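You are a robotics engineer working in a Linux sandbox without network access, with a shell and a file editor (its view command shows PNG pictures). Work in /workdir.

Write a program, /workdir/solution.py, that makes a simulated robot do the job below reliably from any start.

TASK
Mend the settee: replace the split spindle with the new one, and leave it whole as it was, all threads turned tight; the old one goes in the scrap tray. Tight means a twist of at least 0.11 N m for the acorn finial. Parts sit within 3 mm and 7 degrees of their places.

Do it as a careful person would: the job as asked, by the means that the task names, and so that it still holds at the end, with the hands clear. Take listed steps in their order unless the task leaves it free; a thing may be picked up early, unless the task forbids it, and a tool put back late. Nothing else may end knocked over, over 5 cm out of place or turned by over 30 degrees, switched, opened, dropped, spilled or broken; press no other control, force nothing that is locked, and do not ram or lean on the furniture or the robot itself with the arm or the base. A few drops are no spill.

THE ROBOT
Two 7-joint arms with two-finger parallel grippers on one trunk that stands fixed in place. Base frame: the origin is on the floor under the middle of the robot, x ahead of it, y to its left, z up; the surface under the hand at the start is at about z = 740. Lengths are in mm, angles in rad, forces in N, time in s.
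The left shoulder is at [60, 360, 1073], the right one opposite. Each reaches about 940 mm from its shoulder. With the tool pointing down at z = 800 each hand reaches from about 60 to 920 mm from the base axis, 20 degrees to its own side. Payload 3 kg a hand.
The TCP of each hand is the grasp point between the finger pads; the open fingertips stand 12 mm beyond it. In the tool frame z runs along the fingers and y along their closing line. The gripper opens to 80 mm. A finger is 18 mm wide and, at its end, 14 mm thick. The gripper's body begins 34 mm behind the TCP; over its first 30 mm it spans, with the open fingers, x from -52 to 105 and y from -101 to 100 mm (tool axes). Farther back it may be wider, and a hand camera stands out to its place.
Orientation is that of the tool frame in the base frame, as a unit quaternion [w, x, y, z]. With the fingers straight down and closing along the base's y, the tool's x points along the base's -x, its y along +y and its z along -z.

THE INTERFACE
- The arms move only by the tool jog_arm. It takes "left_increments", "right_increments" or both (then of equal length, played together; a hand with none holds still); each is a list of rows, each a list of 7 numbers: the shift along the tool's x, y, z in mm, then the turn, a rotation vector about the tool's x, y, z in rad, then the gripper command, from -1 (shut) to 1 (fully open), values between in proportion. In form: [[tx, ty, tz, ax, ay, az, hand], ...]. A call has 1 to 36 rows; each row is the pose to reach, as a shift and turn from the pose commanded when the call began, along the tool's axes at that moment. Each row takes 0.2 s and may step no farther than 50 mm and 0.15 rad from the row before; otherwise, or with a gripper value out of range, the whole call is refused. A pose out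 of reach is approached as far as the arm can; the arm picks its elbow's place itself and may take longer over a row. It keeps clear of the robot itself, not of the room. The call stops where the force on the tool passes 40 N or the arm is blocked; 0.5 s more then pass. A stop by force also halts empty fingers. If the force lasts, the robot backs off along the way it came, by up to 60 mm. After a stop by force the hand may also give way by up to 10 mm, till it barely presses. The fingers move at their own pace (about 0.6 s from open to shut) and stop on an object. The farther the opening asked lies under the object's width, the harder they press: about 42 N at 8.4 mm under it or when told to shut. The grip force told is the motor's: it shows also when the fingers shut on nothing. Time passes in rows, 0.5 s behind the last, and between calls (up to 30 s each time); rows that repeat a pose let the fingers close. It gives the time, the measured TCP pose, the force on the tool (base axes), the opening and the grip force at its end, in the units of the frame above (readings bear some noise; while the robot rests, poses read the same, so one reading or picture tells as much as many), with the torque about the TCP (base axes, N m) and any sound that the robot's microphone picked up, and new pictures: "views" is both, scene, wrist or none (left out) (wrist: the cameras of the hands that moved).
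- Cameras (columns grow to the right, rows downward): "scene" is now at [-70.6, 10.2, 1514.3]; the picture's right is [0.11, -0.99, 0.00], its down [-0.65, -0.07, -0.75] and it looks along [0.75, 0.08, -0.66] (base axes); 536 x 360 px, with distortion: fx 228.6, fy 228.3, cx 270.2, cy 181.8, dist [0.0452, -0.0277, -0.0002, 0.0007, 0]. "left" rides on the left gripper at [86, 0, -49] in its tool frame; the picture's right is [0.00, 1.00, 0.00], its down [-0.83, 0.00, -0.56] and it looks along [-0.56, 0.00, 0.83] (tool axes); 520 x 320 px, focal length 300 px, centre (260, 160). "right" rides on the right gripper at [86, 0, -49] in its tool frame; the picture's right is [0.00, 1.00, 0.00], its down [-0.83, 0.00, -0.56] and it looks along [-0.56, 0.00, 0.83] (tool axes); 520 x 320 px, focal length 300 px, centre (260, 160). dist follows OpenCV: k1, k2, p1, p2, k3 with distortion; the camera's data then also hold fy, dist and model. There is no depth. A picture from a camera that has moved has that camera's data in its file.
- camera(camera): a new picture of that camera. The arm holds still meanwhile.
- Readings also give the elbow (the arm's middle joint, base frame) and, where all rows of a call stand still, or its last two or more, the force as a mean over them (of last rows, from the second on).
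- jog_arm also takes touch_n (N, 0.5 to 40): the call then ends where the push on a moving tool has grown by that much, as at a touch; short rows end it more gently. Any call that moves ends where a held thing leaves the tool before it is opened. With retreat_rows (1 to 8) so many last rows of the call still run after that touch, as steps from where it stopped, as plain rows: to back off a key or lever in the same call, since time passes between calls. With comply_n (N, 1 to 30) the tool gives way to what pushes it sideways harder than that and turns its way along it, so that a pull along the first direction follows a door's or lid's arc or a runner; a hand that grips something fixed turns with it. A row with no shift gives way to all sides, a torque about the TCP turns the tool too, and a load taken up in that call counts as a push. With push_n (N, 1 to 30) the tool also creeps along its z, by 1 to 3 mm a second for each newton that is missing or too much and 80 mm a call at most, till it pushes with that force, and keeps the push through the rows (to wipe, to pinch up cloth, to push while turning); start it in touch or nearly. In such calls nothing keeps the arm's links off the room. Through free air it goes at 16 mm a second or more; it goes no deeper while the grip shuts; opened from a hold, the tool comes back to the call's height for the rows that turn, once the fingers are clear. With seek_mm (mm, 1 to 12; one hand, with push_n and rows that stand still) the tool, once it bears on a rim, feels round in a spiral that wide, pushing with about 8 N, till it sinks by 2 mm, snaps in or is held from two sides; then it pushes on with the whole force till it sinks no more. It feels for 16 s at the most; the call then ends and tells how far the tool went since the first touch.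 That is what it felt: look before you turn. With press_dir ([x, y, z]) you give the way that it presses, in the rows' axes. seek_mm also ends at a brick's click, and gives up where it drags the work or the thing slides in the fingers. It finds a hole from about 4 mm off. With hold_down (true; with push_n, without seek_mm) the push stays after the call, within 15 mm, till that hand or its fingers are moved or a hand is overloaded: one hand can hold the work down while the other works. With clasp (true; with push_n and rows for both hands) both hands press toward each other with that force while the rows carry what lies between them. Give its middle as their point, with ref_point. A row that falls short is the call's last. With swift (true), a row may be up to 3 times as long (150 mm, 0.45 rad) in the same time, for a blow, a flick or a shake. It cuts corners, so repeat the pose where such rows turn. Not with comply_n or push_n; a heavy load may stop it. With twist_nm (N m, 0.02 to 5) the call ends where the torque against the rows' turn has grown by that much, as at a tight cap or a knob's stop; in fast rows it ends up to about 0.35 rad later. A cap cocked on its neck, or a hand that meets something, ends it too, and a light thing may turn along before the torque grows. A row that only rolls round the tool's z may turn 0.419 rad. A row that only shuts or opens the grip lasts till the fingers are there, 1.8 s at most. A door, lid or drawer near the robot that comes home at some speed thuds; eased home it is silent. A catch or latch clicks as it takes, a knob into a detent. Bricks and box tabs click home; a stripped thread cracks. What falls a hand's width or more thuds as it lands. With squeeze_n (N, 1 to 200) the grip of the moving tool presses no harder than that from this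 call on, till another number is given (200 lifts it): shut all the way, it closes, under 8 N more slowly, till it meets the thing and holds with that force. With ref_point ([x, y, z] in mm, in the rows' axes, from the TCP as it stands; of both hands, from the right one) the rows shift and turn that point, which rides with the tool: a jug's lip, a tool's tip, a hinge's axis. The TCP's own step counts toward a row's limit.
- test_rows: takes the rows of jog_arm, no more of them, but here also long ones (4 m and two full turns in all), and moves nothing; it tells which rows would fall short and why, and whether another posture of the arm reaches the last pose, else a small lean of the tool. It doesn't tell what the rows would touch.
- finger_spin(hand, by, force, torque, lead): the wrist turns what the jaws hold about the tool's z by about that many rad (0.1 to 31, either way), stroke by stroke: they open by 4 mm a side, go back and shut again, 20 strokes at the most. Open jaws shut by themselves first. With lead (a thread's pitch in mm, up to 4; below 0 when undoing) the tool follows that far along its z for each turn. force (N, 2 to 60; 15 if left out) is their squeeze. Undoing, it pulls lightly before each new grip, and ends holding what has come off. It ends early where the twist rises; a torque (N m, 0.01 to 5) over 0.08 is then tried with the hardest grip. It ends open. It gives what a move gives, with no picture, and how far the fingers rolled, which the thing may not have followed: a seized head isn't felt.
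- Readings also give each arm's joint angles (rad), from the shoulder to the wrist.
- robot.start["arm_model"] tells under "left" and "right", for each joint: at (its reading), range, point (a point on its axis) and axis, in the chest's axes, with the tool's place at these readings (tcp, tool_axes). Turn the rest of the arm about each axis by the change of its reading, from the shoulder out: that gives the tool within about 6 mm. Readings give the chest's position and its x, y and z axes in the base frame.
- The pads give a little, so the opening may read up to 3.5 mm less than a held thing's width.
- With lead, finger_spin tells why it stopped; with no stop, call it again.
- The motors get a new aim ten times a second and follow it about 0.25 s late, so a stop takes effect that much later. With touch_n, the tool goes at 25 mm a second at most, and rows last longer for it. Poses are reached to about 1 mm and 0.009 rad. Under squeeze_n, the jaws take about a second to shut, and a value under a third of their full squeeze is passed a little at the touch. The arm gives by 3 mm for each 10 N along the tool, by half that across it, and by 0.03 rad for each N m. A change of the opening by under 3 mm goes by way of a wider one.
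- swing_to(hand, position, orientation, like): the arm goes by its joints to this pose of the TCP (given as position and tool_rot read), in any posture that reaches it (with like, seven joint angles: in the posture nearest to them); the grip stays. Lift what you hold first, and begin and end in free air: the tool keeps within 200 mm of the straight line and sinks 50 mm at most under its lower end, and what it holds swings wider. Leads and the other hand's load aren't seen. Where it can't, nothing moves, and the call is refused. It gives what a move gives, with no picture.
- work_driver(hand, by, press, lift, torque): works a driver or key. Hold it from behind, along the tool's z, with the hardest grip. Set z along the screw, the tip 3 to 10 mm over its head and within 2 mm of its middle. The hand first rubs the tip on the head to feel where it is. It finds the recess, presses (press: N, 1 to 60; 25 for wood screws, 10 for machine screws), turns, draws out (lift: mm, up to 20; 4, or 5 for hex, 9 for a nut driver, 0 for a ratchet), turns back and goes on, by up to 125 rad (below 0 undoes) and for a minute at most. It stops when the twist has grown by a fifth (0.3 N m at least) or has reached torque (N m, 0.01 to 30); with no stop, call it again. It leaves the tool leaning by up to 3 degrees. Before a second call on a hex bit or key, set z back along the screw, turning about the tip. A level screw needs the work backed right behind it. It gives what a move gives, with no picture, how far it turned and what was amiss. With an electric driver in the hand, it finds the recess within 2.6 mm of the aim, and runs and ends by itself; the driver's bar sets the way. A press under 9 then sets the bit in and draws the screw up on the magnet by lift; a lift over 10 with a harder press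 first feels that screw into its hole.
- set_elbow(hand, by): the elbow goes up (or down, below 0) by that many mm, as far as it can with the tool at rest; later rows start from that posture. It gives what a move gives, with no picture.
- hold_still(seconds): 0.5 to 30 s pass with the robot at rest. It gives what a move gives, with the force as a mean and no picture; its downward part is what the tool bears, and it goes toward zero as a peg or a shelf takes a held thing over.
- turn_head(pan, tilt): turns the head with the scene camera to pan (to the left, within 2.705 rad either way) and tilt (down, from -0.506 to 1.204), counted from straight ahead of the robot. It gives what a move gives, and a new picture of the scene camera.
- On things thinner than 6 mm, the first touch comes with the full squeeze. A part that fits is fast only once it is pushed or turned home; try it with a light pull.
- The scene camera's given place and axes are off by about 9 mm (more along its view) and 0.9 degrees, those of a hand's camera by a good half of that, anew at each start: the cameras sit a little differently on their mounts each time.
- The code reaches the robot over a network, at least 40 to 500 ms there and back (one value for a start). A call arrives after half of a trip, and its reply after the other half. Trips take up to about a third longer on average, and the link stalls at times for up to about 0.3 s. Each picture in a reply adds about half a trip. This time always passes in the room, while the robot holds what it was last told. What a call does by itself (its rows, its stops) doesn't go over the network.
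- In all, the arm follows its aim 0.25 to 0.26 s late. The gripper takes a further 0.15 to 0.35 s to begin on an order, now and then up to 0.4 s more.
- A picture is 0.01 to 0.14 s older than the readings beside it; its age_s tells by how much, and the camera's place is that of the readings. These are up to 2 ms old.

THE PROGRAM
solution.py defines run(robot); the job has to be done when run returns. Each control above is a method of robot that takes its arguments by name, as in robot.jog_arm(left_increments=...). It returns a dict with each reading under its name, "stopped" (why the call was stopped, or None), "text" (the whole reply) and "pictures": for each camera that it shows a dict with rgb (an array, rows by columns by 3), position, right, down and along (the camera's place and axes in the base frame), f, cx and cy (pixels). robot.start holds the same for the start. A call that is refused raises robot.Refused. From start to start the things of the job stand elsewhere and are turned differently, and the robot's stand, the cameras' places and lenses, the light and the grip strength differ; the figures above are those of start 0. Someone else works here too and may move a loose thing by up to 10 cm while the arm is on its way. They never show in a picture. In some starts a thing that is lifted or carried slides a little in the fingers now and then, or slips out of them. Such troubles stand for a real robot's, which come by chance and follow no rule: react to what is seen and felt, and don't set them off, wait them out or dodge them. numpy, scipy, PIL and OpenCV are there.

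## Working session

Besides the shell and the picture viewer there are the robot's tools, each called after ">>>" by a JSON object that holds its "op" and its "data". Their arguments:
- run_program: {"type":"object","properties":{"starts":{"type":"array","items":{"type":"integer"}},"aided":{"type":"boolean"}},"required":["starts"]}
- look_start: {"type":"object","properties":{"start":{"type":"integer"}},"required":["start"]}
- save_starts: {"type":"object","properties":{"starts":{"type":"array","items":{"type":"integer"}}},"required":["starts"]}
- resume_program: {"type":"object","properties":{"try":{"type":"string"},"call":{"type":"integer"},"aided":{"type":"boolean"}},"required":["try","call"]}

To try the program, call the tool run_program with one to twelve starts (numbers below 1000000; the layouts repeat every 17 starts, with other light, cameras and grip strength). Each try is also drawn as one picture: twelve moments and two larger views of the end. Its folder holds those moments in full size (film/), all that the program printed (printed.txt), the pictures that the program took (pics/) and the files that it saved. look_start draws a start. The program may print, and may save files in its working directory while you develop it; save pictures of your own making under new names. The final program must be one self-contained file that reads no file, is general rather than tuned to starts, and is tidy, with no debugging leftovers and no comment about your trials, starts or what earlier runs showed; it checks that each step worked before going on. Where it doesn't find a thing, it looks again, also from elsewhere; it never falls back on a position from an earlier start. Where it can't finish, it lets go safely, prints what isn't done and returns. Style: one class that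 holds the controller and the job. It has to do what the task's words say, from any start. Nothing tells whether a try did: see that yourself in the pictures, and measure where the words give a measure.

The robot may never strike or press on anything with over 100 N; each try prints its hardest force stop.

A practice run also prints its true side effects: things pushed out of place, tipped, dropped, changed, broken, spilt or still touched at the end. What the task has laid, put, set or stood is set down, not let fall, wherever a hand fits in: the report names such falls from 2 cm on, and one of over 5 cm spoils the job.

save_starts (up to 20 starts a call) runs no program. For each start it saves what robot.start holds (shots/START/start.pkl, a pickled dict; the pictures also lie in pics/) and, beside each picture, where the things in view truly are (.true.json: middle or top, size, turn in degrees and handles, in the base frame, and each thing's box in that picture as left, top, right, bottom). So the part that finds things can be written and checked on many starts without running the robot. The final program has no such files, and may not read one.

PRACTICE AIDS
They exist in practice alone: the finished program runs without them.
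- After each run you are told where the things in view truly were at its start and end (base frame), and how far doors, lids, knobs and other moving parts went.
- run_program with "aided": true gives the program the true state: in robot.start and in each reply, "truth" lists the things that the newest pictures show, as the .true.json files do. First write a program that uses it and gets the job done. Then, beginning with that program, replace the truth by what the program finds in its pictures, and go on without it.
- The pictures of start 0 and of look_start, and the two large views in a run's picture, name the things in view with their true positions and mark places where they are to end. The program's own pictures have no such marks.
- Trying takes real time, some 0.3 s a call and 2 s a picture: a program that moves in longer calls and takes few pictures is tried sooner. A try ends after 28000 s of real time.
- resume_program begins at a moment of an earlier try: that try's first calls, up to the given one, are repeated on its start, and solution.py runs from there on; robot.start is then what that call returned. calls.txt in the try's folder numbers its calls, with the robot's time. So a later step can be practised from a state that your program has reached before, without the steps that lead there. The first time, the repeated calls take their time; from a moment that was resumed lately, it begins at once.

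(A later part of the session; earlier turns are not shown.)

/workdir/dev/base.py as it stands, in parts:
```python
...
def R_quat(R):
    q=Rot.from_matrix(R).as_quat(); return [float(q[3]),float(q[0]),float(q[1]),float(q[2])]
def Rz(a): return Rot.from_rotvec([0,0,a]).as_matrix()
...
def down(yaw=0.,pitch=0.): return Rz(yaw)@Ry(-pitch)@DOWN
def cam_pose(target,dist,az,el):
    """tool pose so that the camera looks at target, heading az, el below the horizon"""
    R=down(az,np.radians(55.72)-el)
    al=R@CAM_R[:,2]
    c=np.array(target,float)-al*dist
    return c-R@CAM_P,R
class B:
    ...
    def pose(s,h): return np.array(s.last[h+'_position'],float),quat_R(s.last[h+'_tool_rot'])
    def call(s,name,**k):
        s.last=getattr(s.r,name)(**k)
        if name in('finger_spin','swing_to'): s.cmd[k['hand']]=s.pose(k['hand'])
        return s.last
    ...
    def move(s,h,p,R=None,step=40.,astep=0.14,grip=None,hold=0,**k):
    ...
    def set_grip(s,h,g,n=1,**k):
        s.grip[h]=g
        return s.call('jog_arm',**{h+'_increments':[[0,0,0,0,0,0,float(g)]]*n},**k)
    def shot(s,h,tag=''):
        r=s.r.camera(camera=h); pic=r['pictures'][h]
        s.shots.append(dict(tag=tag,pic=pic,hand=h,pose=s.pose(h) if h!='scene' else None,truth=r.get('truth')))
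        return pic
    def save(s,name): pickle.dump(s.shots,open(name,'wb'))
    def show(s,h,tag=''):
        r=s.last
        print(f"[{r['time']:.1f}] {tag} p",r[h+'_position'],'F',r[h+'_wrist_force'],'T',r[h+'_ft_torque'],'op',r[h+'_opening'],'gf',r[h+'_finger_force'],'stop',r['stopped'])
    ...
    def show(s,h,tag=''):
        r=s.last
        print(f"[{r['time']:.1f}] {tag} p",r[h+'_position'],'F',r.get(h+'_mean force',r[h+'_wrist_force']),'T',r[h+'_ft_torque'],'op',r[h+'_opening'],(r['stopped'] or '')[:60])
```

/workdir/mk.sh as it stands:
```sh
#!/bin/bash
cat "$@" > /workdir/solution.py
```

```bash
cd /workdir; python3 -c "
import pickle,cv2,numpy as np
S=pickle.load(open('runs/011_start4/shots.pkl','rb'))
for i,s in enumerate(S): print(i,s['tag'],s['pose'][0],[ (t['centre'],t['yaw']) for t in s['truth'] if t['name']=='settee seat'])
idx=[1,2,10,11,12,13,14,15,16,17,18,5]
ims=[cv2.rotate(S[i]['pic']['rgb'][:,:,::-1].copy(),cv2.ROTATE_180) for i in idx]
for i,im in zip(idx,ims): cv2.putText(im,str(i),(4,14),0,0.5,(0,0,255),1)
cv2.imwrite('v/s.png',np.vstack([np.hstack(ims[i:i+3]) for i in range(0,12,3)]))
"
```

```text
0 pre [437.6 -98.6 858. ] [([477.0, 6.0, 851.0], -90.0)]
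1 held [437.1 -98.7 857.8] [([477.0, 6.0, 851.0], -90.0)]
2 out [436.7 -99.1 882. ] [([478.0, 6.0, 851.0], -89.0)]
3  [436.7 -99.1 882. ] [([478.0, 6.0, 851.0], -89.0)]
4  [ 381.  -201.3  784.5] [([478.0, 6.0, 851.0], -89.0)]
5 wide [298.4   4.5 811.4] [([478.0, 6.0, 851.0], -89.0)]
6 wide [ 348.6 -126.2  783.7] [([478.0, 6.0, 851.0], -89.0)]
7 wide [410.6  32.9 838.8] [([483.0, 13.0, 851.0], -95.0)]
8 wide [ 471.   -83.6 1105.8] [([483.0, 14.0, 851.0], -95.0)]
9 wide [ 480.2    8.9 1124.2] [([483.0, 14.0, 851.0], -95.0)]
10 hole [457.4 -96.2 906. ] [([483.0, 13.0, 851.0], -95.0)]
11 post [ 510.6 -101.8 1007.2] [([483.0, 13.0, 851.0], -95.0)]
12 side [ 397.  -100.1  989. ] [([483.0, 13.0, 851.0], -95.0)]
13 side [ 400.8   76.1 1035. ] [([483.0, 13.0, 851.0], -95.0)]
14 side [ 376.8   79.6 1085.5] [([483.0, 13.0, 851.0], -95.0)]
15 side [307.6   5.5 899. ] [([483.0, 13.0, 851.0], -95.0)]
16 side [ 391.9 -121.4  891.9] [([483.0, 13.0, 851.0], -95.0)]
17 finial [ 333.  -116.6 1082.3] [([483.0, 13.0, 851.0], -95.0)]
18 spindle [ 715.    58.2 1103.7] [([483.0, 13.0, 851.0], -95.0)]
```

View /workdir/v/s.png

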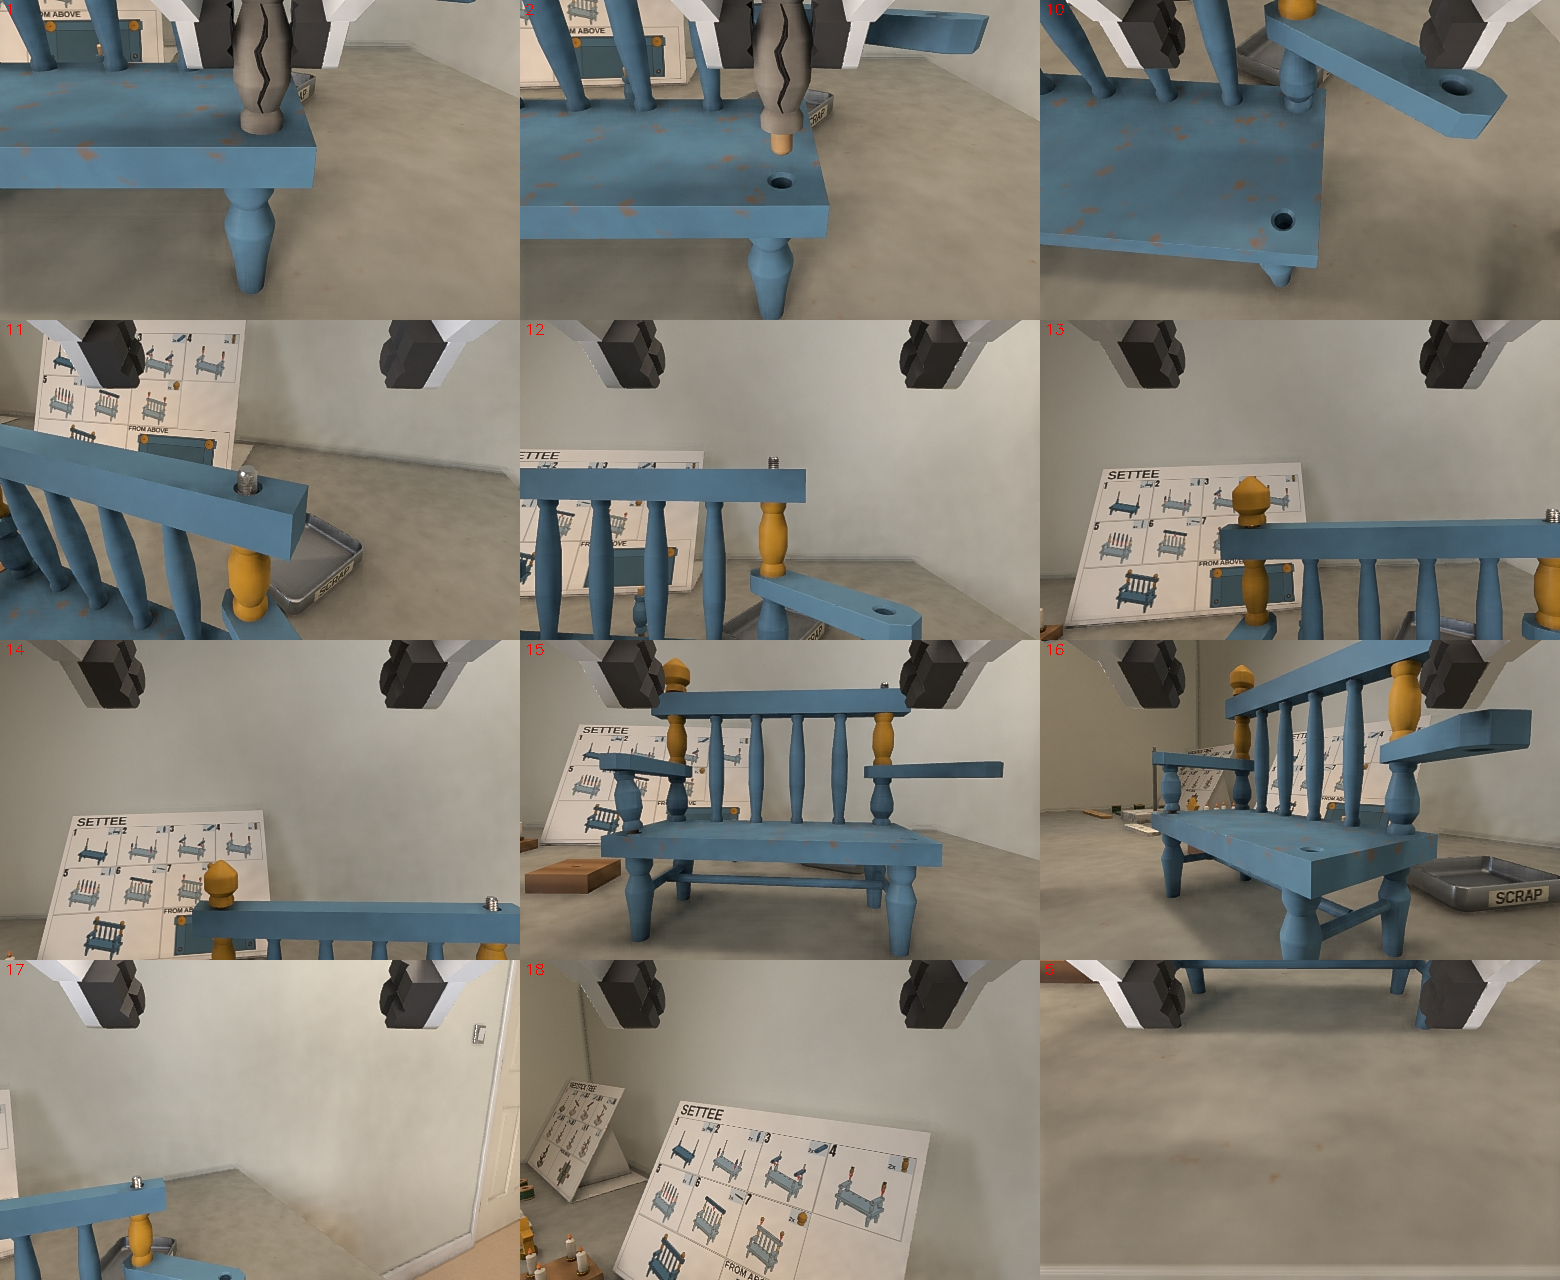

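```bash
cd /workdir; sed -n 95,112p runs/011_start4/calls.txt | tr '\n' ';'; python3 - <<'EOF'
s=open('dev/base.py').read()
s=s.replace("""        if name in('finger_spin','swing_to')""","""        known=('time','left_','right_','chest','head pan','left joints','right joints','stopped')
        ex=[l for l in s.last['text'].split('\\n') if not l.startswith(known)]
        if ex: print('  >>',name,ex)
        if name in('finger_spin','swing_to')""")
open('dev/base.py','w').write(s)
EOF
cat > dev/e11.py <<'EOF'
def run(robot):
    b=B(robot); h='right'
    W=lambda x,y,z: np.array([477.3+y,6.3-x,z])
    b.show(h); b.set_grip(h,1)
    p,R=cam_pose(W(0,0,880),360,0,0.7); print(p)
    p0,_=b.pose(h)
    b.move(h,[p0[0],p0[1],1090]); b.show(h); print(b.last['text']); 
EOF
./mk.sh dev/base.py dev/e11.py
```

```text
95 366.6 s camera;96 366.7 s camera;97 368.4 s jog_arm;98 371.0 s jog_arm;99 373.0 s jog_arm;100 374.3 s jog_arm;101 374.4 s camera;102 375.4 s jog_arm;103 376.6 s jog_arm;104 377.4 s jog_arm;105 379.1 s jog_arm;106 380.3 s jog_arm;107 380.4 s camera;108 381.2 s jog_arm;109 383.0 s jog_arm;110 384.4 s jog_arm;111 384.5 s camera;112 385.3 s jog_arm;
```

>>> {"op": "resume_program", "data": {"try": "011_start4", "call": 103}}

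```text
start 4: the program ran to its end; ended at 378 s after 2 calls; force stops 0; side effects: none; picture: runs/012_start4/film.png
truly, at the start (base frame, mm): settee seat middle [477.0, 6.0, 851.0], turned -90.0 degrees; long back rod middle [517.0, 68.0, 878.0], turned -90.0 degrees; long back rod middle [517.0, 26.0, 878.0], turned -90.0 degrees; long back rod middle [516.0, -16.0, 878.0], turned -90.0 degrees; long back rod middle [516.0, -58.0, 878.0], turned -90.0 degrees; spindle middle [437.0, 111.0, 847.0], turned -90.0 degrees; spindle middle [687.0, 78.0, 774.0], turned 32.0 degrees; arm rest middle [477.0, 111.0, 876.0], turned -90.0 degrees; post bobbin middle [517.0, 110.0, 907.0], turned -90.0 degrees; arm rest middle [476.0, -99.0, 876.0], turned -90.0 degrees; post bobbin middle [516.0, -100.0, 907.0], turned -90.0 degrees; crest rail middle [516.0, 5.0, 943.0], turned -90.0 degrees; acorn finial middle [517.0, 110.0, 972.0], turned -90.0 degrees; acorn finial middle [516.0, -100.0, 972.0], turned -90.0 degrees; split spindle middle [436.0, -99.0, 847.0], turned -90.0 degrees; doll scrap tray top [693.0, -96.0, 744.0], turned -31.0 degrees
truly, at the end (base frame, mm): settee seat middle [477.0, 6.0, 851.0], turned -90.0 degrees; long back rod middle [517.0, 70.0, 878.0], turned -90.0 degrees; long back rod middle [517.0, 28.0, 878.0], turned -90.0 degrees; long back rod middle [518.0, -14.0, 878.0], turned -90.0 degrees; long back rod middle [518.0, -56.0, 878.0], turned -89.0 degrees; spindle middle [437.0, 111.0, 847.0], turned -90.0 degrees; arm rest middle [476.0, 111.0, 876.0], turned -89.0 degrees; post bobbin middle [516.0, 112.0, 907.0], turned -90.0 degrees; arm rest middle [493.0, -130.0, 873.0], turned -38.0 degrees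; post bobbin middle [518.0, -99.0, 909.0], turned -51.0 degrees; crest rail middle [517.0, 7.0, 948.0], turned -90.0 degrees; acorn finial middle [517.0, 112.0, 974.0], turned -89.0 degrees; acorn finial middle [450.0, -300.0, 757.0], turned -89.0 degrees; split spindle middle [382.0, -201.0, 774.0], turned -90.0 degrees; doll scrap tray top [693.0, -96.0, 744.0], turned -31.0 degrees; scrap tray middle [693.0, -96.0, 752.0], turned -31.0 degrees
[376.6]  p [371.6, -201.5, 814.8] F [-0.24, -0.07, 0.29] T [0.01, -0.01, 0.0] op 79.8 
[ 297.98    6.3  1087.88]
  >> jog_arm ["right hand out of reach, approached as far as the arm can: row 1 (row 1: the arm would meet the robot's body; short by 40.0 mm and 0.0 rad)"]
[378.1]  p [371.6, -201.5, 814.8] F [1.4, 0.1, 0.4] T [-0.02, 0.0, 0.01] op 79.8 
time: 378.1
left_position: [351.0, 209.3, 1024.0]
left_tool_rot: [0.194, 0.247, 0.945, -0.093]
left_wrist_force: [-0.7, 0.4, -0.1]
left_ft_torque: [-0.02, 0.02, -0.02]
left_opening: 48.2
left_finger_force: 0.1
left_joint angles: [1.07, -0.454, -0.501, 2.56, 2.852, -0.567, -2.875]
left_elbow: [58.4, 443.4, 1388.6]
right_position: [371.6, -201.5, 814.8]
right_tool_rot: [0.218, 0.0, 0.976, 0.001]
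right_wrist_force: [1.4, 0.1, 0.4]
right_ft_torque: [-0.02, 0.0, 0.01]
right_opening: 79.8
right_finger_force: 0.2
right_joint angles: [-1.243, 0.852, 1.381, 2.868, -2.091, 0.899, 1.909]
right_elbow: [215.0, -569.4, 1268.1]
right hand out of reach, approached as far as the arm can: row 1 (row 1: the arm would meet the robot's body; short by 40.0 mm and 0.0 rad)
right joints allow a turn about the tool's z of: [0.0, -6.109]
chest position: [0.0, 0.2, 1073.0]
chest axes: [[1.0, 0.0, 0.0], [0.0, 1.0, 0.0], [0.0, 0.0, 1.0]]
head pan, tilt: [0.044, 0.848]
```

```bash
cd /workdir; cat > rect.py <<'EOF'
import pickle,cv2,numpy as np
def proj(pic,X):
    d=X-pic['position']; z=d@pic['along']
    return np.stack([pic['cx']+pic['f']*(d@pic['right'])/z,pic['cy']+pic['f']*(d@pic['down'])/z],-1)
def rectify(pic,o,u,v,ur,vr,s=8,grid=10,pj=None):
    a=np.arange(ur[0],ur[1],1/s); b=np.arange(vr[1],vr[0],-1/s)
    X=np.array(o)+a[None,:,None]*np.array(u)+b[:,None,None]*np.array(v)
    P=(pj(X) if pj else proj(pic,X)).astype(np.float32)
    im=cv2.remap(pic['rgb'][:,:,::-1].copy(),P[...,0],P[...,1],cv2.INTER_CUBIC)
    im=np.clip(im*1.5,0,255).astype(np.uint8); ov=im.copy()
    for g in range(int(np.ceil(ur[0]/grid))*grid,int(ur[1]),grid):
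        x=int((g-ur[0])*s); cv2.line(ov,(x,0),(x,im.shape[0]),(255,255,255),1); cv2.putText(im,str(g),(x+1,10),0,0.35,(0,0,255),1)
    for g in range(int(np.ceil(vr[0]/grid))*grid,int(vr[1]),grid):
        y=int((vr[1]-g)*s); cv2.line(ov,(0,y),(im.shape[1],y),(255,255,255),1); cv2.putText(im,str(g),(0,y-1),0,0.35,(0,0,255),1)
    return cv2.addWeighted(im,0.75,ov,0.25,0)
EOF
python3 -c "
from rect import *
S=pickle.load(open('runs/011_start4/shots.pkl','rb'))
a=np.radians(-95); ex=np.array([np.cos(a),np.sin(a),0]); ey=np.array([-np.sin(a),np.cos(a),0]); c=np.array([483,13,0.]); Z=[0,0,1]
A=rectify(S[15]['pic'],c+40*ey,ex,Z,(-135,135),(815,1000),s=4)
B=rectify(S[15]['pic'],c-38*ey,ex,Z,(-135,135),(735,890),s=4)
C=rectify(S[2]['pic'],[437.5,-99,0],[0,-1,0],Z,(-20,20),(820,905),s=16,grid=5)
cv2.imwrite('v/s.png',np.hstack([np.vstack([A,B]),C]))
"
```

```text
(no output)
```

View /workdir/v/s.png

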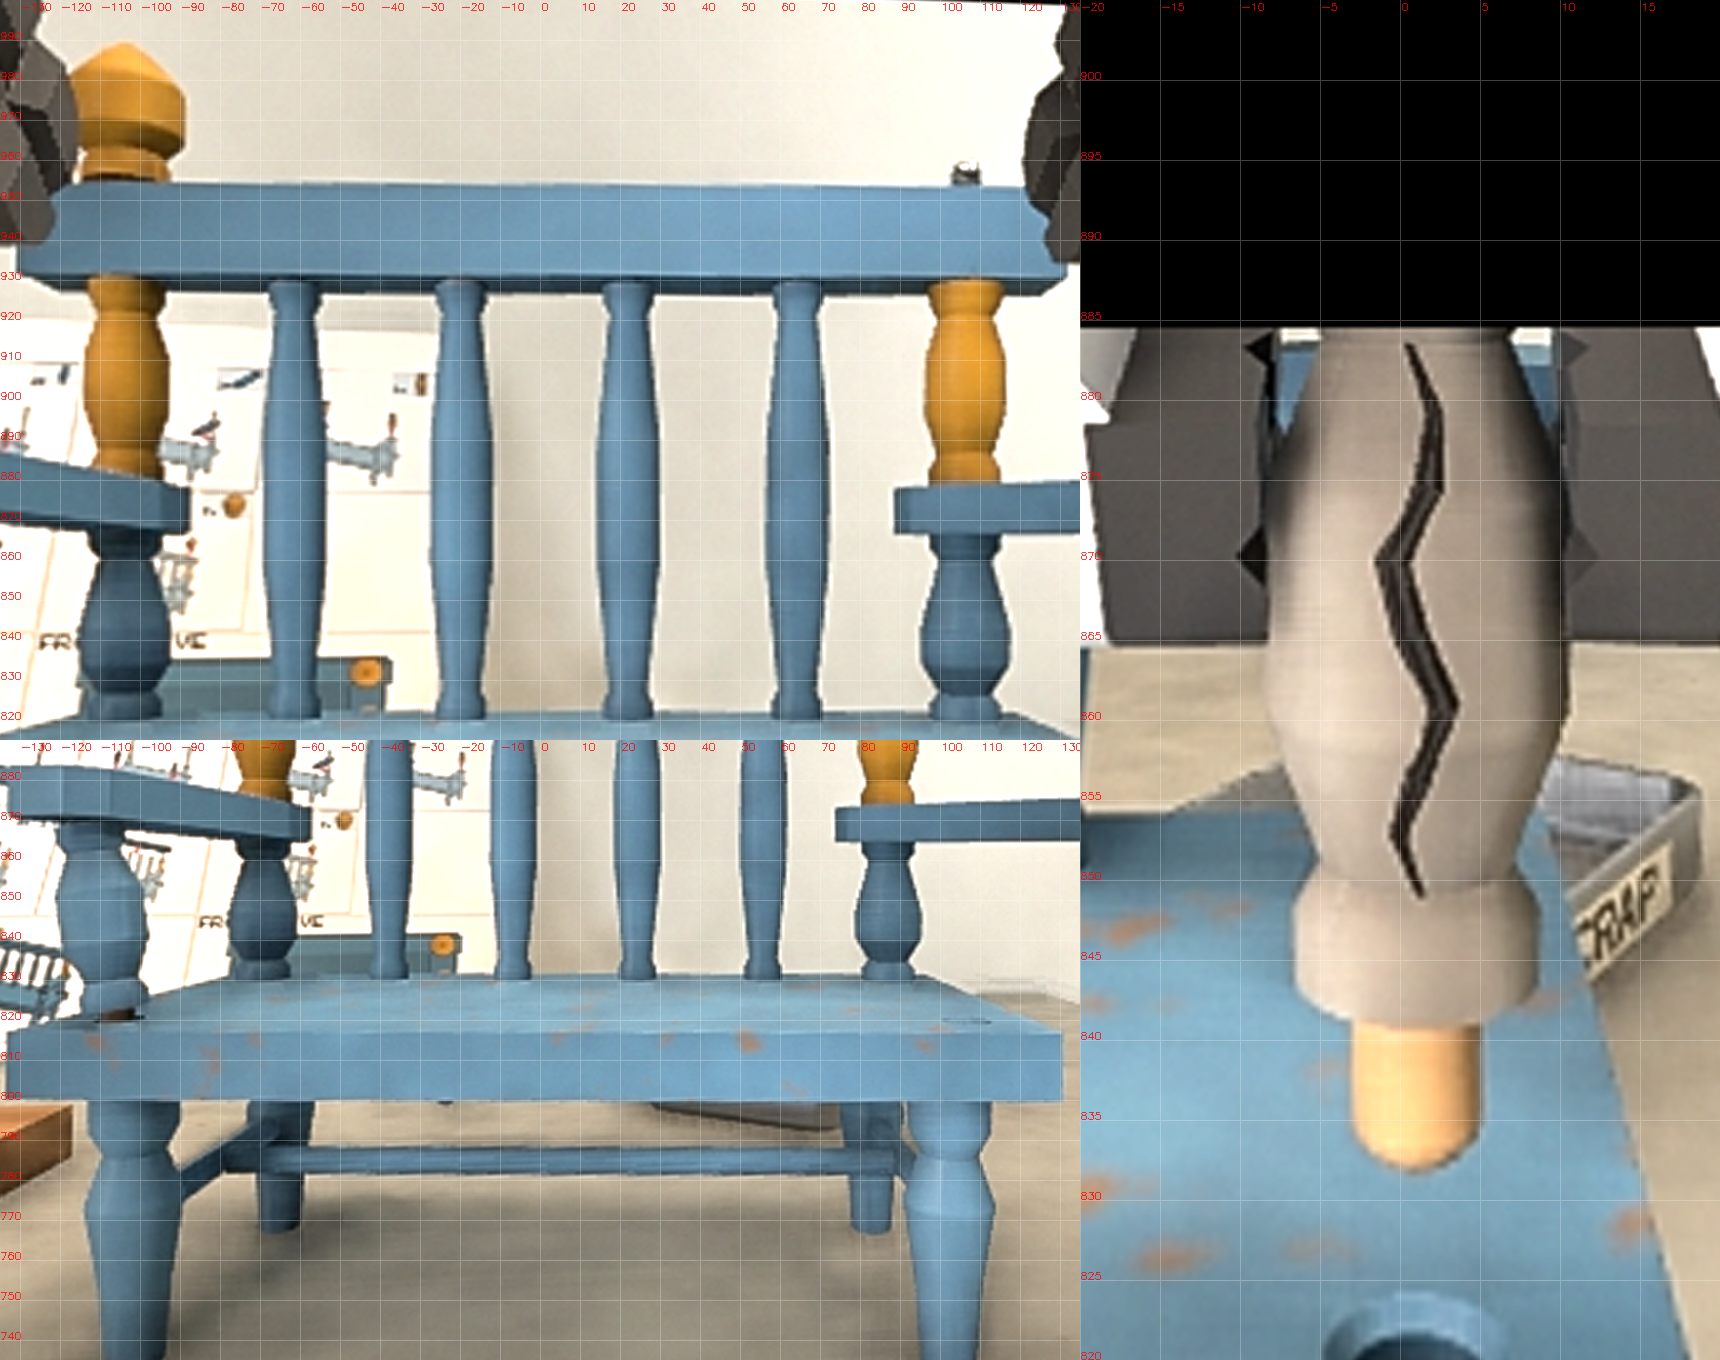

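```bash
cd /workdir; cat > dev/kin.py <<'EOF'
def forward(model, q):
    """Joint points, joint axes, TCP and tool axes for a batch of joint angles (chest frame)."""
    q = np.atleast_2d(q)
    R = np.tile(np.eye(3), (len(q), 1, 1))
    t = np.zeros((len(q), 3))
    points, axes = [], []
    for j in range(7):
        axis = unit(model["axis"][j])
        point = np.array(model["point"][j])
        points.append(R @ point + t)
        axes.append(R @ axis)
        R = R @ Rotation.from_rotvec(np.outer(q[:, j] - model["at"][j], axis)).as_matrix()
        t = points[-1] - R @ point
    tool = R @ np.array(model["tool_axes"]).T
    return np.stack(points, 1), np.stack(axes, 1), R @ np.array(model["tcp"]) + t, tool


def inverse(model, p, R):
    """Elbow-up joint angles for a batch of tool poses (chest frame), and which were reached."""
    low, high = np.array(model["range"]).T
    offset = p - model["point"][0]
    bearing = np.arctan2(offset[:, 1], offset[:, 0])
    heading = np.arctan2(-R[:, 0, 1], R[:, 1, 1])
    q = np.tile([0.0, 0.2, 0.0, 1.7, 0.0, 1.2, 0.0], (len(p), 1))
    q[:, 0] = bearing * np.sign(model["axis"][0][2])
    middle = (low[6] + high[6]) / 2
    q[:, 6] = middle + wrap((bearing - heading) * np.sign(model["axis"][0][2]) - middle)
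    for step in range(40):
        points, axes, tcp, tool = forward(model, q)
        turn = Rotation.from_matrix(R @ tool.transpose(0, 2, 1)).as_rotvec()
        error = np.hstack([(p - tcp) / 400, turn])
        J = np.concatenate([np.cross(axes, tcp[:, None] - points) / 400, axes], 2)
        inv = J @ np.linalg.inv(J.transpose(0, 2, 1) @ J + 1e-3 * np.eye(6))
        pull = -q * [0.0, 0.0, 0.5, 0.0, 0.08, 0.0, 0.0] * (step < 30)
        error -= np.einsum("nji,nj->ni", J, pull)
        q = np.clip(q + np.clip(pull + np.einsum("nji,ni->nj", inv, error), -0.3, 0.3),
                    low + 0.08, high - 0.08)
    return q, np.linalg.norm(error, axis=1) < 3e-3
EOF
cat > dev/head.py <<'EOF'
import numpy as np, cv2
from scipy.spatial.transform import Rotation
def unit(v):
    v=np.asarray(v,float); return v/np.linalg.norm(v,axis=-1,keepdims=True)
def wrap(a): return (a+np.pi)%(2*np.pi)-np.pi
EOF
cat > dev/e12.py <<'EOF'
def run(robot):
    b=B(robot); M=robot.start['arm_model']; C=np.array(robot.start['chest position'])
    def sw(h,p,R):
        q,ok=inverse(M[h],np.array([p],float)-C,np.array([R]))
        t=b.last['time']
        try: b.call('swing_to',hand=h,position=[float(v) for v in p],orientation=R_quat(R),like=[float(v) for v in q[0]])
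        except robot.Refused as e: print('refused',e)
        print(h,ok,q[0],b.last[h+'_joint angles'],b.pose(h)[0]-p,round(b.last['time']-t,1))
    sw('right',[700,-250,1050],down(0.0))
    p,R=cam_pose([700,-250,1170],400,-np.pi/2,0.1); sw('left',p,R); b.shot('left'); b.shots[-1]['other']=b.pose('right'); b.shots[-1]['q']=b.last['right_joint angles']
    for a in (np.pi/2,np.pi):
        sw('right',[700,-250,1050],down(a)); b.shot('left'); b.shots[-1]['other']=b.pose('right'); b.shots[-1]['q']=b.last['right_joint angles']
    sw('left',[400,480,1120],down(0))
    sw('right',[760,-100,1020],down(0.3))
    for d in (0,10,20,30,40,50,60):
        r=robot.test_rows(right_increments=[[-d,0,0,0,0,0,1]]); p=np.array([760+d*np.cos(.3),-100+d*np.sin(.3),1020]); print(np.hypot(p[0]-60,p[1]+360),inverse(M['right'],np.array([p])-C,np.array([down(.3)])),r['text'][:130])
    b.save('shots.pkl')
EOF
./mk.sh dev/head.py dev/base.py dev/kin.py dev/e12.py
```

```text
(no output)
```

>>> {"op": "run_program", "data": {"starts": [3]}}

```text
start 3: the program ran to its end; ended at 20 s after 16 calls; force stops 0; side effects: none; picture: runs/013_start3/film.png
truly, at the start (base frame, mm): settee seat middle [412.0, 24.0, 851.0], turned -96.0 degrees; long back rod middle [458.0, 83.0, 878.0], turned -96.0 degrees; long back rod middle [454.0, 41.0, 878.0], turned -96.0 degrees; long back rod middle [450.0, -1.0, 878.0], turned -96.0 degrees; long back rod middle [445.0, -43.0, 878.0], turned -96.0 degrees; spindle middle [383.0, 133.0, 847.0], turned -96.0 degrees; spindle middle [675.0, -21.0, 774.0], turned -170.0 degrees; arm rest middle [423.0, 129.0, 876.0], turned -96.0 degrees; post bobbin middle [462.0, 125.0, 907.0], turned -96.0 degrees; arm rest middle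 [401.0, -80.0, 876.0], turned -96.0 degrees; post bobbin middle [441.0, -84.0, 907.0], turned -96.0 degrees; crest rail middle [452.0, 20.0, 943.0], turned -96.0 degrees; acorn finial middle [462.0, 125.0, 972.0], turned -96.0 degrees; acorn finial middle [441.0, -84.0, 972.0], turned -96.0 degrees; split spindle middle [361.0, -76.0, 847.0], turned -96.0 degrees; doll scrap tray top [667.0, -115.0, 744.0], turned 16.0 degrees
truly, at the end (base frame, mm): settee seat middle [412.0, 24.0, 851.0], turned -96.0 degrees; long back rod middle [458.0, 83.0, 878.0], turned -96.0 degrees; long back rod middle [454.0, 41.0, 878.0], turned -96.0 degrees; long back rod middle [450.0, -1.0, 878.0], turned -96.0 degrees; long back rod middle [445.0, -43.0, 878.0], turned -96.0 degrees; spindle middle [383.0, 133.0, 847.0], turned -96.0 degrees; spindle middle [675.0, -21.0, 774.0], turned -170.0 degrees; arm rest middle [423.0, 129.0, 876.0], turned -96.0 degrees; post bobbin middle [462.0, 125.0, 907.0], turned -96.0 degrees; arm rest middle [401.0, -80.0, 876.0], turned -96.0 degrees; post bobbin middle [441.0, -84.0, 907.0], turned -96.0 degrees; crest rail middle [452.0, 20.0, 943.0], turned -96.0 degrees; acorn finial middle [462.0, 125.0, 972.0], turned -96.0 degrees; acorn finial middle [441.0, -84.0, 972.0], turned -96.0 degrees; split spindle middle [361.0, -76.0, 847.0], turned -96.0 degrees; scrap tray middle [667.0, -115.0, 752.0], turned 16.0 degrees
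right [ True] [ 0.17  0.32 -0.    1.69 -0.    1.13  0.17] [0.168, 0.328, 0.003, 1.682, 0.003, 1.134, 0.164] [ 0.4  0.1 -0.4] 1.9
left [ True] [ 0.22  0.32  0.05  1.39  0.87  1.28 -1.51] [0.175, 0.323, 0.101, 1.393, 0.848, 1.269, -1.503] [-0.1   0.23  0.19] 3.2
right [ True] [ 0.17  0.32 -0.    1.69 -0.    1.13 -1.4 ] [0.119, 0.325, 0.058, 1.688, -0.017, 1.131, -1.393] [ 0.1 -0.1  0.1] 3.2
right [ True] [ 0.17  0.32 -0.    1.69 -0.    1.13 -2.97] [0.126, 0.325, 0.052, 1.688, -0.017, 1.131, -2.958] [-0.1  0.3  0. ] 3.2
left [ True] [-0.34 -0.62  0.    2.53 -0.    1.23 -0.34] [-0.342, -0.623, 0.002, 2.536, 0.002, 1.229, -0.34] [-0.9  0.1 -0.4] 2.9
right [ True] [ 0.36  0.7  -0.    1.16 -0.    1.27  0.06] [0.37, 0.705, -0.024, 1.162, 0.021, 1.276, 0.047] [ 0.1 -0.2  0.2] 4.9
746.7261881037788 (array([[ 0.36,  0.7 , -0.  ,  1.16, -0.  ,  1.27,  0.06]]), array([ True])) every row is in reach
756.7109196532037 (array([[ 0.35,  0.75, -0.  ,  1.08, -0.  ,  1.31,  0.05]]), array([ True])) every row is in reach
766.6960491908087 (array([[ 0.35,  0.81, -0.  ,  0.98, -0.  ,  1.35,  0.05]]), array([ True])) every row is in reach
776.6815613668142 (array([[ 0.35,  0.88, -0.  ,  0.86, -0.  ,  1.4 ,  0.05]]), array([ True])) every row is in reach
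786.6674416102333 (array([[ 0.35,  0.98, -0.  ,  0.68, -0.  ,  1.48,  0.05]]), array([ True])) every row is in reach
796.6536760801316 (array([[ 0.35,  1.05, -0.  ,  0.56,  0.  ,  1.53,  0.05]]), array([False])) right hand would fall short: row 1 (row 1: the arm is stretched; short by 6.0 mm and 0.0 rad; no clear posture reaches the last po
806.6402516205007 (array([[ 0.35,  1.01, -0.  ,  0.52,  0.  ,  1.49,  0.05]]), array([False])) right hand would fall short: row 1 (row 1: the arm is stretched; short by 16.0 mm and 0.0 rad; no clear posture reaches the last p
```

```bash
cd /workdir; python3 -c "
from rect import *
import sys; sys.path.insert(0,'dev')
S=pickle.load(open('runs/013_start3/shots.pkl','rb'))
out=[]
for s in S:
    p,R=s['other']
    out.append(rectify(s['pic'],p,[1,0,0],[0,0,1],(-160,130),(-30,290),s=2,grid=20))
cv2.imwrite('v/s.png',np.hstack(out))
"
```

```text
(no output)
```

View /workdir/v/s.png

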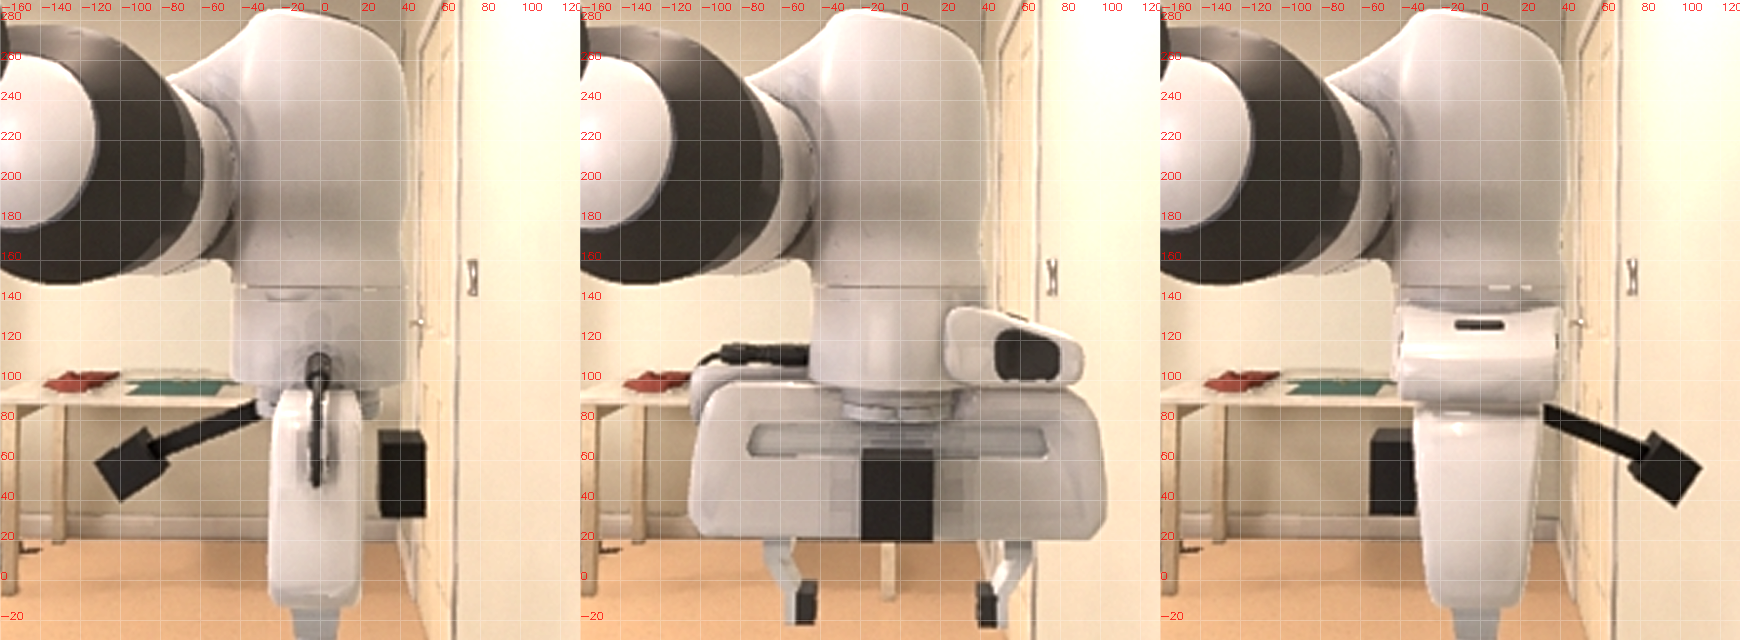

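```bash
cd /workdir; mkdir -p src; cat > src/a_head.py <<'EOF'
"""Mend the settee: swap its split arm spindle for the new one.

One finial is eased and the other taken off.  That frees the arm rest to be lifted off the
split spindle and swung aside on its post, with the bobbin and the crest rail left in place.
The spindles are swapped, and the same steps are then taken backwards.

Parts are located by fitting a 3-D model of them to the colour edges in the hand cameras'
pictures; the same fit calibrates those cameras.  Lengths are in mm and angles in rad.
"""
from collections import namedtuple

import cv2
import numpy as np
from scipy import ndimage
from scipy.optimize import least_squares
from scipy.spatial.transform import Rotation

EOF
cat > src/b_geom.py <<'EOF'
# ---------------------------------------------------------------------------- geometry

UP = np.array([0.0, 0.0, 1.0])


def unit(v):
    v = np.asarray(v, float)
    return v / np.linalg.norm(v, axis=-1, keepdims=True)


def wrap(angle):
    return (angle + np.pi) % (2 * np.pi) - np.pi


def turn(x=0.0, y=0.0, z=0.0):
    """The rotation matrix of a rotation vector."""
    return cv2.Rodrigues(np.array([x, y, z], float))[0]


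def turn_of(R):
    """The rotation vector of a rotation matrix."""
    return Rotation.from_matrix(R).as_rotvec()


def frame(position=(0, 0, 0), R=np.eye(3)):
    T = np.eye(4)
    T[:3, :3], T[:3, 3] = R, position
    return T


def apply(T, points):
    return np.asarray(points, float) @ T[:3, :3].T + T[:3, 3]


def shifted(T, shift):
    return frame(T[:3, 3] + shift, T[:3, :3])


def backed(T, distance):
    """A tool pose drawn back along its fingers."""
    return shifted(T, -distance * T[:3, 2])


def tool_at(position, heading, lean=0.0):
    """A tool pose with the fingers down, leant so that they point towards the heading."""
    return frame(position, turn(z=heading) @ turn(y=np.pi - lean))


EOF
cat > src/c_model.py <<'EOF'
# ---------------------------------------------------------------------------- the parts

Shape = namedtuple("Shape", "rings low high holds")
Piece = namedtuple("Piece", "name shape paint pose")
BLUE, PLAIN, WARM, HIDDEN = 1, 0, -1, 9     # the first three: the sign of blue minus red


def lathe(*profile):
    """A turned shape, from (height, radius) pairs."""
    z, r = np.array(profile, float).T
    a = np.arange(24) * np.pi / 12
    rings = np.stack([np.outer(r, np.cos(a)), np.outer(r, np.sin(a)), np.outer(z, a ** 0)], -1)
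    return Shape(rings, rings.min((0, 1)), rings.max((0, 1)),
                 lambda P: np.hypot(P[..., 0], P[..., 1]) <= np.interp(P[..., 2], z, r))


def plank(x, y, z, cut=0.0):
    """A box over three ranges, with its upright corners cut off by so much."""
    (x0, x1), (y0, y1) = x, y
    outline = [(x0, y0), (x1, y0), (x1, y1), (x0, y1)]
    if cut:
        outline = [(x0 + cut, y0), (x1 - cut, y0), (x1, y0 + cut), (x1, y1 - cut),
                   (x1 - cut, y1), (x0 + cut, y1), (x0, y1 - cut), (x0, y0 + cut)]
    rings = np.array([[(*corner, height) for corner in outline] for height in z], float)
    return Shape(rings, rings.min((0, 1)), rings.max((0, 1)),
                 lambda P: np.minimum(P[..., 0] - x0, x1 - P[..., 0])
                 + np.minimum(P[..., 1] - y0, y1 - P[..., 1]) >= cut)


EOF
cat > src/d_vision.py <<'EOF'
# ---------------------------------------------------------------------------- pictures

View = namedtuple("View", "camera rgb tone pose focal centre dist blinds")


def make_view(camera, picture, blinds=()):
    """A picture with its camera's data; blinds are pieces that block the sight."""
    rgb = picture["rgb"].astype(np.float32)
    axes = np.column_stack([picture["right"], picture["down"], picture["along"]])
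    pose = frame(picture["position"], Rotation.from_matrix(axes).as_matrix())
    focal = np.array([picture["f"], picture.get("fy", picture["f"])])
    return View(camera, rgb, rgb[..., 2] - rgb[..., 0], pose, focal,
                np.array([picture["cx"], picture["cy"]]) - 0.5,
                np.array(picture.get("dist", np.zeros(5)), float), list(blinds))


def remounted(view, error):
    """The view with its camera shifted and turned, in its own axes, by six numbers."""
    return view._replace(pose=view.pose @ frame(error[:3], turn(*error[3:6])))


def project(view, points):
    """The pixels of points; those behind the camera fall far outside the picture."""
    local = (np.asarray(points, float) - view.pose[:3, 3]) @ view.pose[:3, :3]
    flat = local[..., :2] / np.maximum(local[..., 2:], 1e-3)
    if view.dist.any():
        r2 = np.minimum((flat ** 2).sum(-1, keepdims=True), 2.5)
        flat = flat * (1 + view.dist[0] * r2 + view.dist[1] * r2 ** 2 + view.dist[4] * r2 ** 3)
    return flat * view.focal + view.centre


def rays(view, pixels):
    """The directions in which pixels look."""
    flat = (np.asarray(pixels, float).reshape(-1, 2) - view.centre) / view.focal
    if view.dist.any():
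        flat = cv2.undistortPoints(flat[:, None], np.eye(3), view.dist)[:, 0]
    return np.column_stack([flat, np.ones(len(flat))]) @ view.pose[:3, :3].T


def on_level(view, pixels, height):
    """Where the rays of pixels meet a level plane."""
    ways = rays(view, pixels)
    eye = view.pose[:3, 3]
    return eye + ways * (height - eye[2]) / np.minimum(ways[:, 2:], -1e-3)


def in_picture(view, pixels, border=0):
    rows, columns = view.tone.shape
    return ((pixels >= border) & (pixels <= np.array([columns, rows]) - 1 - border)).all(-1)


def sample(image, pixels):
    return ndimage.map_coordinates(image, [pixels[..., 1], pixels[..., 0]], order=1, mode="nearest")


def first_hits(eye, ways, pieces):
    """For each ray, the number of the piece that it meets first (or -1), and how far along."""
    which, depth = np.full(len(ways), -1), np.full(len(ways), np.inf)
    for number, piece in enumerate(pieces):
        R = piece.pose[:3, :3]
        start, local = (eye - piece.pose[:3, 3]) @ R, ways @ R + 1e-12
        a, b = (piece.shape.low - start) / local, (piece.shape.high - start) / local
        enter, leave = np.minimum(a, b).max(1), np.maximum(a, b).min(1)
        near = np.flatnonzero((enter < leave) & (enter > 0) & (enter < depth))
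        along = enter[near, None] + (leave - enter)[near, None] * np.linspace(0, 1, 20)
        inside = piece.shape.holds(start + along[..., None] * local[near, None])
        met = np.where(inside, along, np.inf).min(1)
        nearer = met < depth[near]
        which[near[nearer]], depth[near[nearer]] = number, met[nearer]
    return which, depth


def vertices(pieces):
    return np.vstack([apply(piece.pose, piece.shape.rings.reshape(-1, 3)) for piece in pieces])


def rim_edges(piece, eye):
    """The mesh edges that lie on a piece's outline, as pairs of vertex numbers."""
    rings = piece.shape.rings
    eye = (eye - piece.pose[:3, 3]) @ piece.pose[:3, :3]
    normals = np.cross(np.roll(rings, -1, 1)[:-1] - rings[:-1], rings[1:] - rings[:-1])
    faces = np.vstack([eye[2] < rings[:1, :, 2], ((eye - rings[:-1]) * normals).sum(-1) > 0,
                       eye[2] > rings[-1:, :, 2]])
    number = np.arange(rings[..., 0].size).reshape(rings.shape[:2])
    around = faces[:-1] != faces[1:]
    upward = (faces != np.roll(faces, 1, 1))[1:-1]
    return np.vstack([np.column_stack([number[around], np.roll(number, -1, 1)[around]]),
                      np.column_stack([number[:-1][upward], number[1:][upward]])])


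def outline(view, pieces, spacing=2.5):
    """Points on the model's visible colour edges.

    Each has its mesh edge, its share along that, its pixel, the outward normal there,
    the number of its piece, and the sign of the step in tone from outside to inside.
    """
    eye = view.pose[:3, 3]
    starts = np.cumsum([0] + [piece.shape.rings[..., 0].size for piece in pieces])
    found = [rim_edges(piece, eye) + start for piece, start in zip(pieces, starts)]
    edges = np.vstack(found)
    owner = np.repeat(np.arange(len(pieces)), [len(part) for part in found])
    corners = vertices(pieces)
    span = np.diff(project(view, corners[edges]), axis=1)[:, 0]
    total = np.cumsum(np.minimum(np.linalg.norm(span, axis=1), 900))
    marks = np.arange(spacing / 2, total[-1], spacing)
    k = np.searchsorted(total, marks)
    share = ((total[k] - marks) / np.diff(total, prepend=0)[k])[:, None]
    pixels = project(view, corners[edges[k, 0]] * share + corners[edges[k, 1]] * (1 - share))
    keep = in_picture(view, pixels, 4)
    k, share, pixels = k[keep], share[keep], pixels[keep]
    normals = unit(span[k]) @ [[0, 1], [-1, 0]]
    beside = pixels + np.array([-3.0, -0.8, 0.8, 3.0])[:, None, None] * normals
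    scene = list(pieces) + view.blinds
    hits = first_hits(eye, rays(view, beside), scene)[0].reshape(4, -1)
    flip = hits[1] != owner[k]
    normals[flip], hits[:, flip] = -normals[flip], hits[::-1, flip]
    paint = np.array([piece.paint for piece in scene] + [PLAIN])[hits]
    keep = ((hits[1] == owner[k]) & (paint[1] != paint[2]) & (paint != HIDDEN).all(0)
            & (paint[0] == paint[1]) & (paint[2] == paint[3]))
    return (edges[k][keep], share[keep], pixels[keep], normals[keep], owner[k][keep],
            np.sign(paint[1] - paint[2])[keep])


def edge_offsets(view, pixels, normals, signs, reach):
    """How far out along each normal the expected step in tone lies, and how strong it is."""
    steps = np.arange(-reach - 3, reach + 3.1, 0.5)
    line = pixels[:, None] + steps[:, None] * normals[:, None]
    across = (normals @ [[0, 1], [-1, 0]])[:, None]
    tone = sum(sample(view.tone, line + side * across) for side in (-1, 0, 1)) / 3
    slope = -2 * signs[:, None] * ndimage.gaussian_filter1d(tone, 1.6, axis=1, order=1)
    merit = slope * np.exp(-0.5 * (steps / reach) ** 2)
    k = merit[:, 6:-6].argmax(1) + 6
    before, peak, after = (slope[np.arange(len(k)), k + side] for side in (-1, 0, 1))
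    nudge = np.clip(0.5 * (before - after) / np.minimum(before - 2 * peak + after, -1e-6), -1, 1)
    real = peak + 0.05 * np.abs(peak) >= np.maximum(before, after)
    return steps[k] + 0.5 * nudge, np.where(real, peak, 0)


Fit = namedtuple("Fit", "x found expected scatter")


def fit_model(views, build, guess, spread, reaches=(9, 5, 3, 2), mounts=None):
    """Adjust the numbers x, from a guess with its spread, till build(x) matches the views.

    mounts(x, view) may give a view's camera error.  The result counts, for each name of a
    piece, the outline points that were expected and those that were found.
    """
    guess, spread = np.array(guess, float), np.array(spread, float)

    def placed(x):
        return [remounted(view, mounts(x, view)) if mounts else view for view in views]

    def misfits(x):
        corners = vertices(build(x))
        out = []
        for view, (edges, share, normals, seen, *_) in zip(placed(x), matches):
            points = corners[edges[:, 0]] * share + corners[edges[:, 1]] * (1 - share)
            out.append(((project(view, points) - seen) * normals).sum(1))
        return np.concatenate(out)

    x = guess
    for reach in reaches:
        pieces, matches = build(x), []
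        for view in placed(x):
            edges, share, pixels, normals, owner, signs = outline(view, pieces)
            offset, strength = edge_offsets(view, pixels, normals, signs, reach)
            matches.append((edges, share, normals, pixels + offset[:, None] * normals, strength, owner))
        strength = np.concatenate([match[4] for match in matches])
        trust = np.clip((strength - 2.5) / 8, 0, 1)
        for _ in range(3):
            weight = np.sqrt(trust / (1 + (misfits(x) / (0.3 * reach)) ** 2)) / (0.5 * reach)
            x = guess + spread * least_squares(
                lambda u: np.concatenate([weight * misfits(guess + spread * u), u]),
                (x - guess) / spread, method="lm", max_nfev=2 * len(x) + 3).x
    miss = np.abs(misfits(x))
    good = (strength > 3.5) & (miss < 1.2)
    names = np.array([piece.name for piece in pieces])[np.concatenate([m[5] for m in matches])]
    return Fit(x, Counter(names[good]), Counter(names), np.median(miss[good]) if good.any() else 9.0)


def match(fit, *names):
    """The share of the named pieces' outline (of all, with no names) that was found."""
    names = names or fit.expected
    return sum(fit.found[name] for name in names) / (sum(fit.expected[name] for name in names) + 5)


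EOF
sed -i 's/from collections import namedtuple/from collections import Counter, namedtuple/' src/a_head.py
cat > dev/survey.py <<'EOF'
def run(robot):
    b=B(robot); M=robot.start['arm_model']; C=np.array(robot.start['chest position'])
    th=robot.start['truth']
    seat=[t for t in th if t['name']=='settee seat'][0]
    c=np.array(seat['centre']); a=np.radians(seat['yaw']); az=a+np.pi/2
    W=lambda x,y,z: np.array([*(c+Rz(a)@np.array([x,y,0]))[:2],z])
    def sw(h,p,R):
        q,ok=inverse(M[h],np.array([p],float)-C,np.array([R]))
        if not ok[0] or q[0,3]>2.75 or q[0,5]<0.2: print('skip',h,p,q); return False
        try: b.call('swing_to',hand=h,position=[float(v) for v in p],orientation=R_quat(R),like=[float(v) for v in q[0]])
        except robot.Refused as e: print('refused',e); return False
        return True
    def view(h,tgt,d,aa,el,tag):
        p,R=cam_pose(tgt,d,aa,el)
        if sw(h,p,R): b.shot(h,tag); b.shots[-1]['opening']=b.last[h+'_opening']
    sw('left',[400,500,1120],down(0)); sw('right',[400,-500,1120],down(0)); b.shot('scene','scene')
    for h,s in(('right',1),('left',-1)):
        for d,aa,el in [(340,0,0.8),(320,0.8*s,0.7),(300,1.6*s,0.9),(300,0.5*s,1.35),(320,-0.7*s,1.0)]:
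            view(h,W(0,0,880),d,aa,el,'wide')
        if CLOSE:
            view(h,W(105*s,40,940),150,az+0.3*s,0.55,'close')
            view(h,W(105*s,40,940),170,az+1.0*s,0.3,'close')
            view(h,W(105*s,0,880),210,az+1.2*s,0.25,'close')
            view(h,W(105*s,-40,850),150,az+1.0*s,0.15,'close')
            view(h,W(105*s,-40,850),170,az+0.3*s,0.1,'close')
            view(h,W(60*s,-40,830),230,az+0.2*s,0.2,'close')
            view(h,W(60*s,0,880),280,az+0.2*s,0.5,'close')
        sw(h,[400,-500*s,1120],down(0))
    b.save('shots.pkl')
CLOSE=True
EOF
./mk.sh dev/head.py dev/base.py dev/kin.py dev/survey.py
```

```text
(no output)
```

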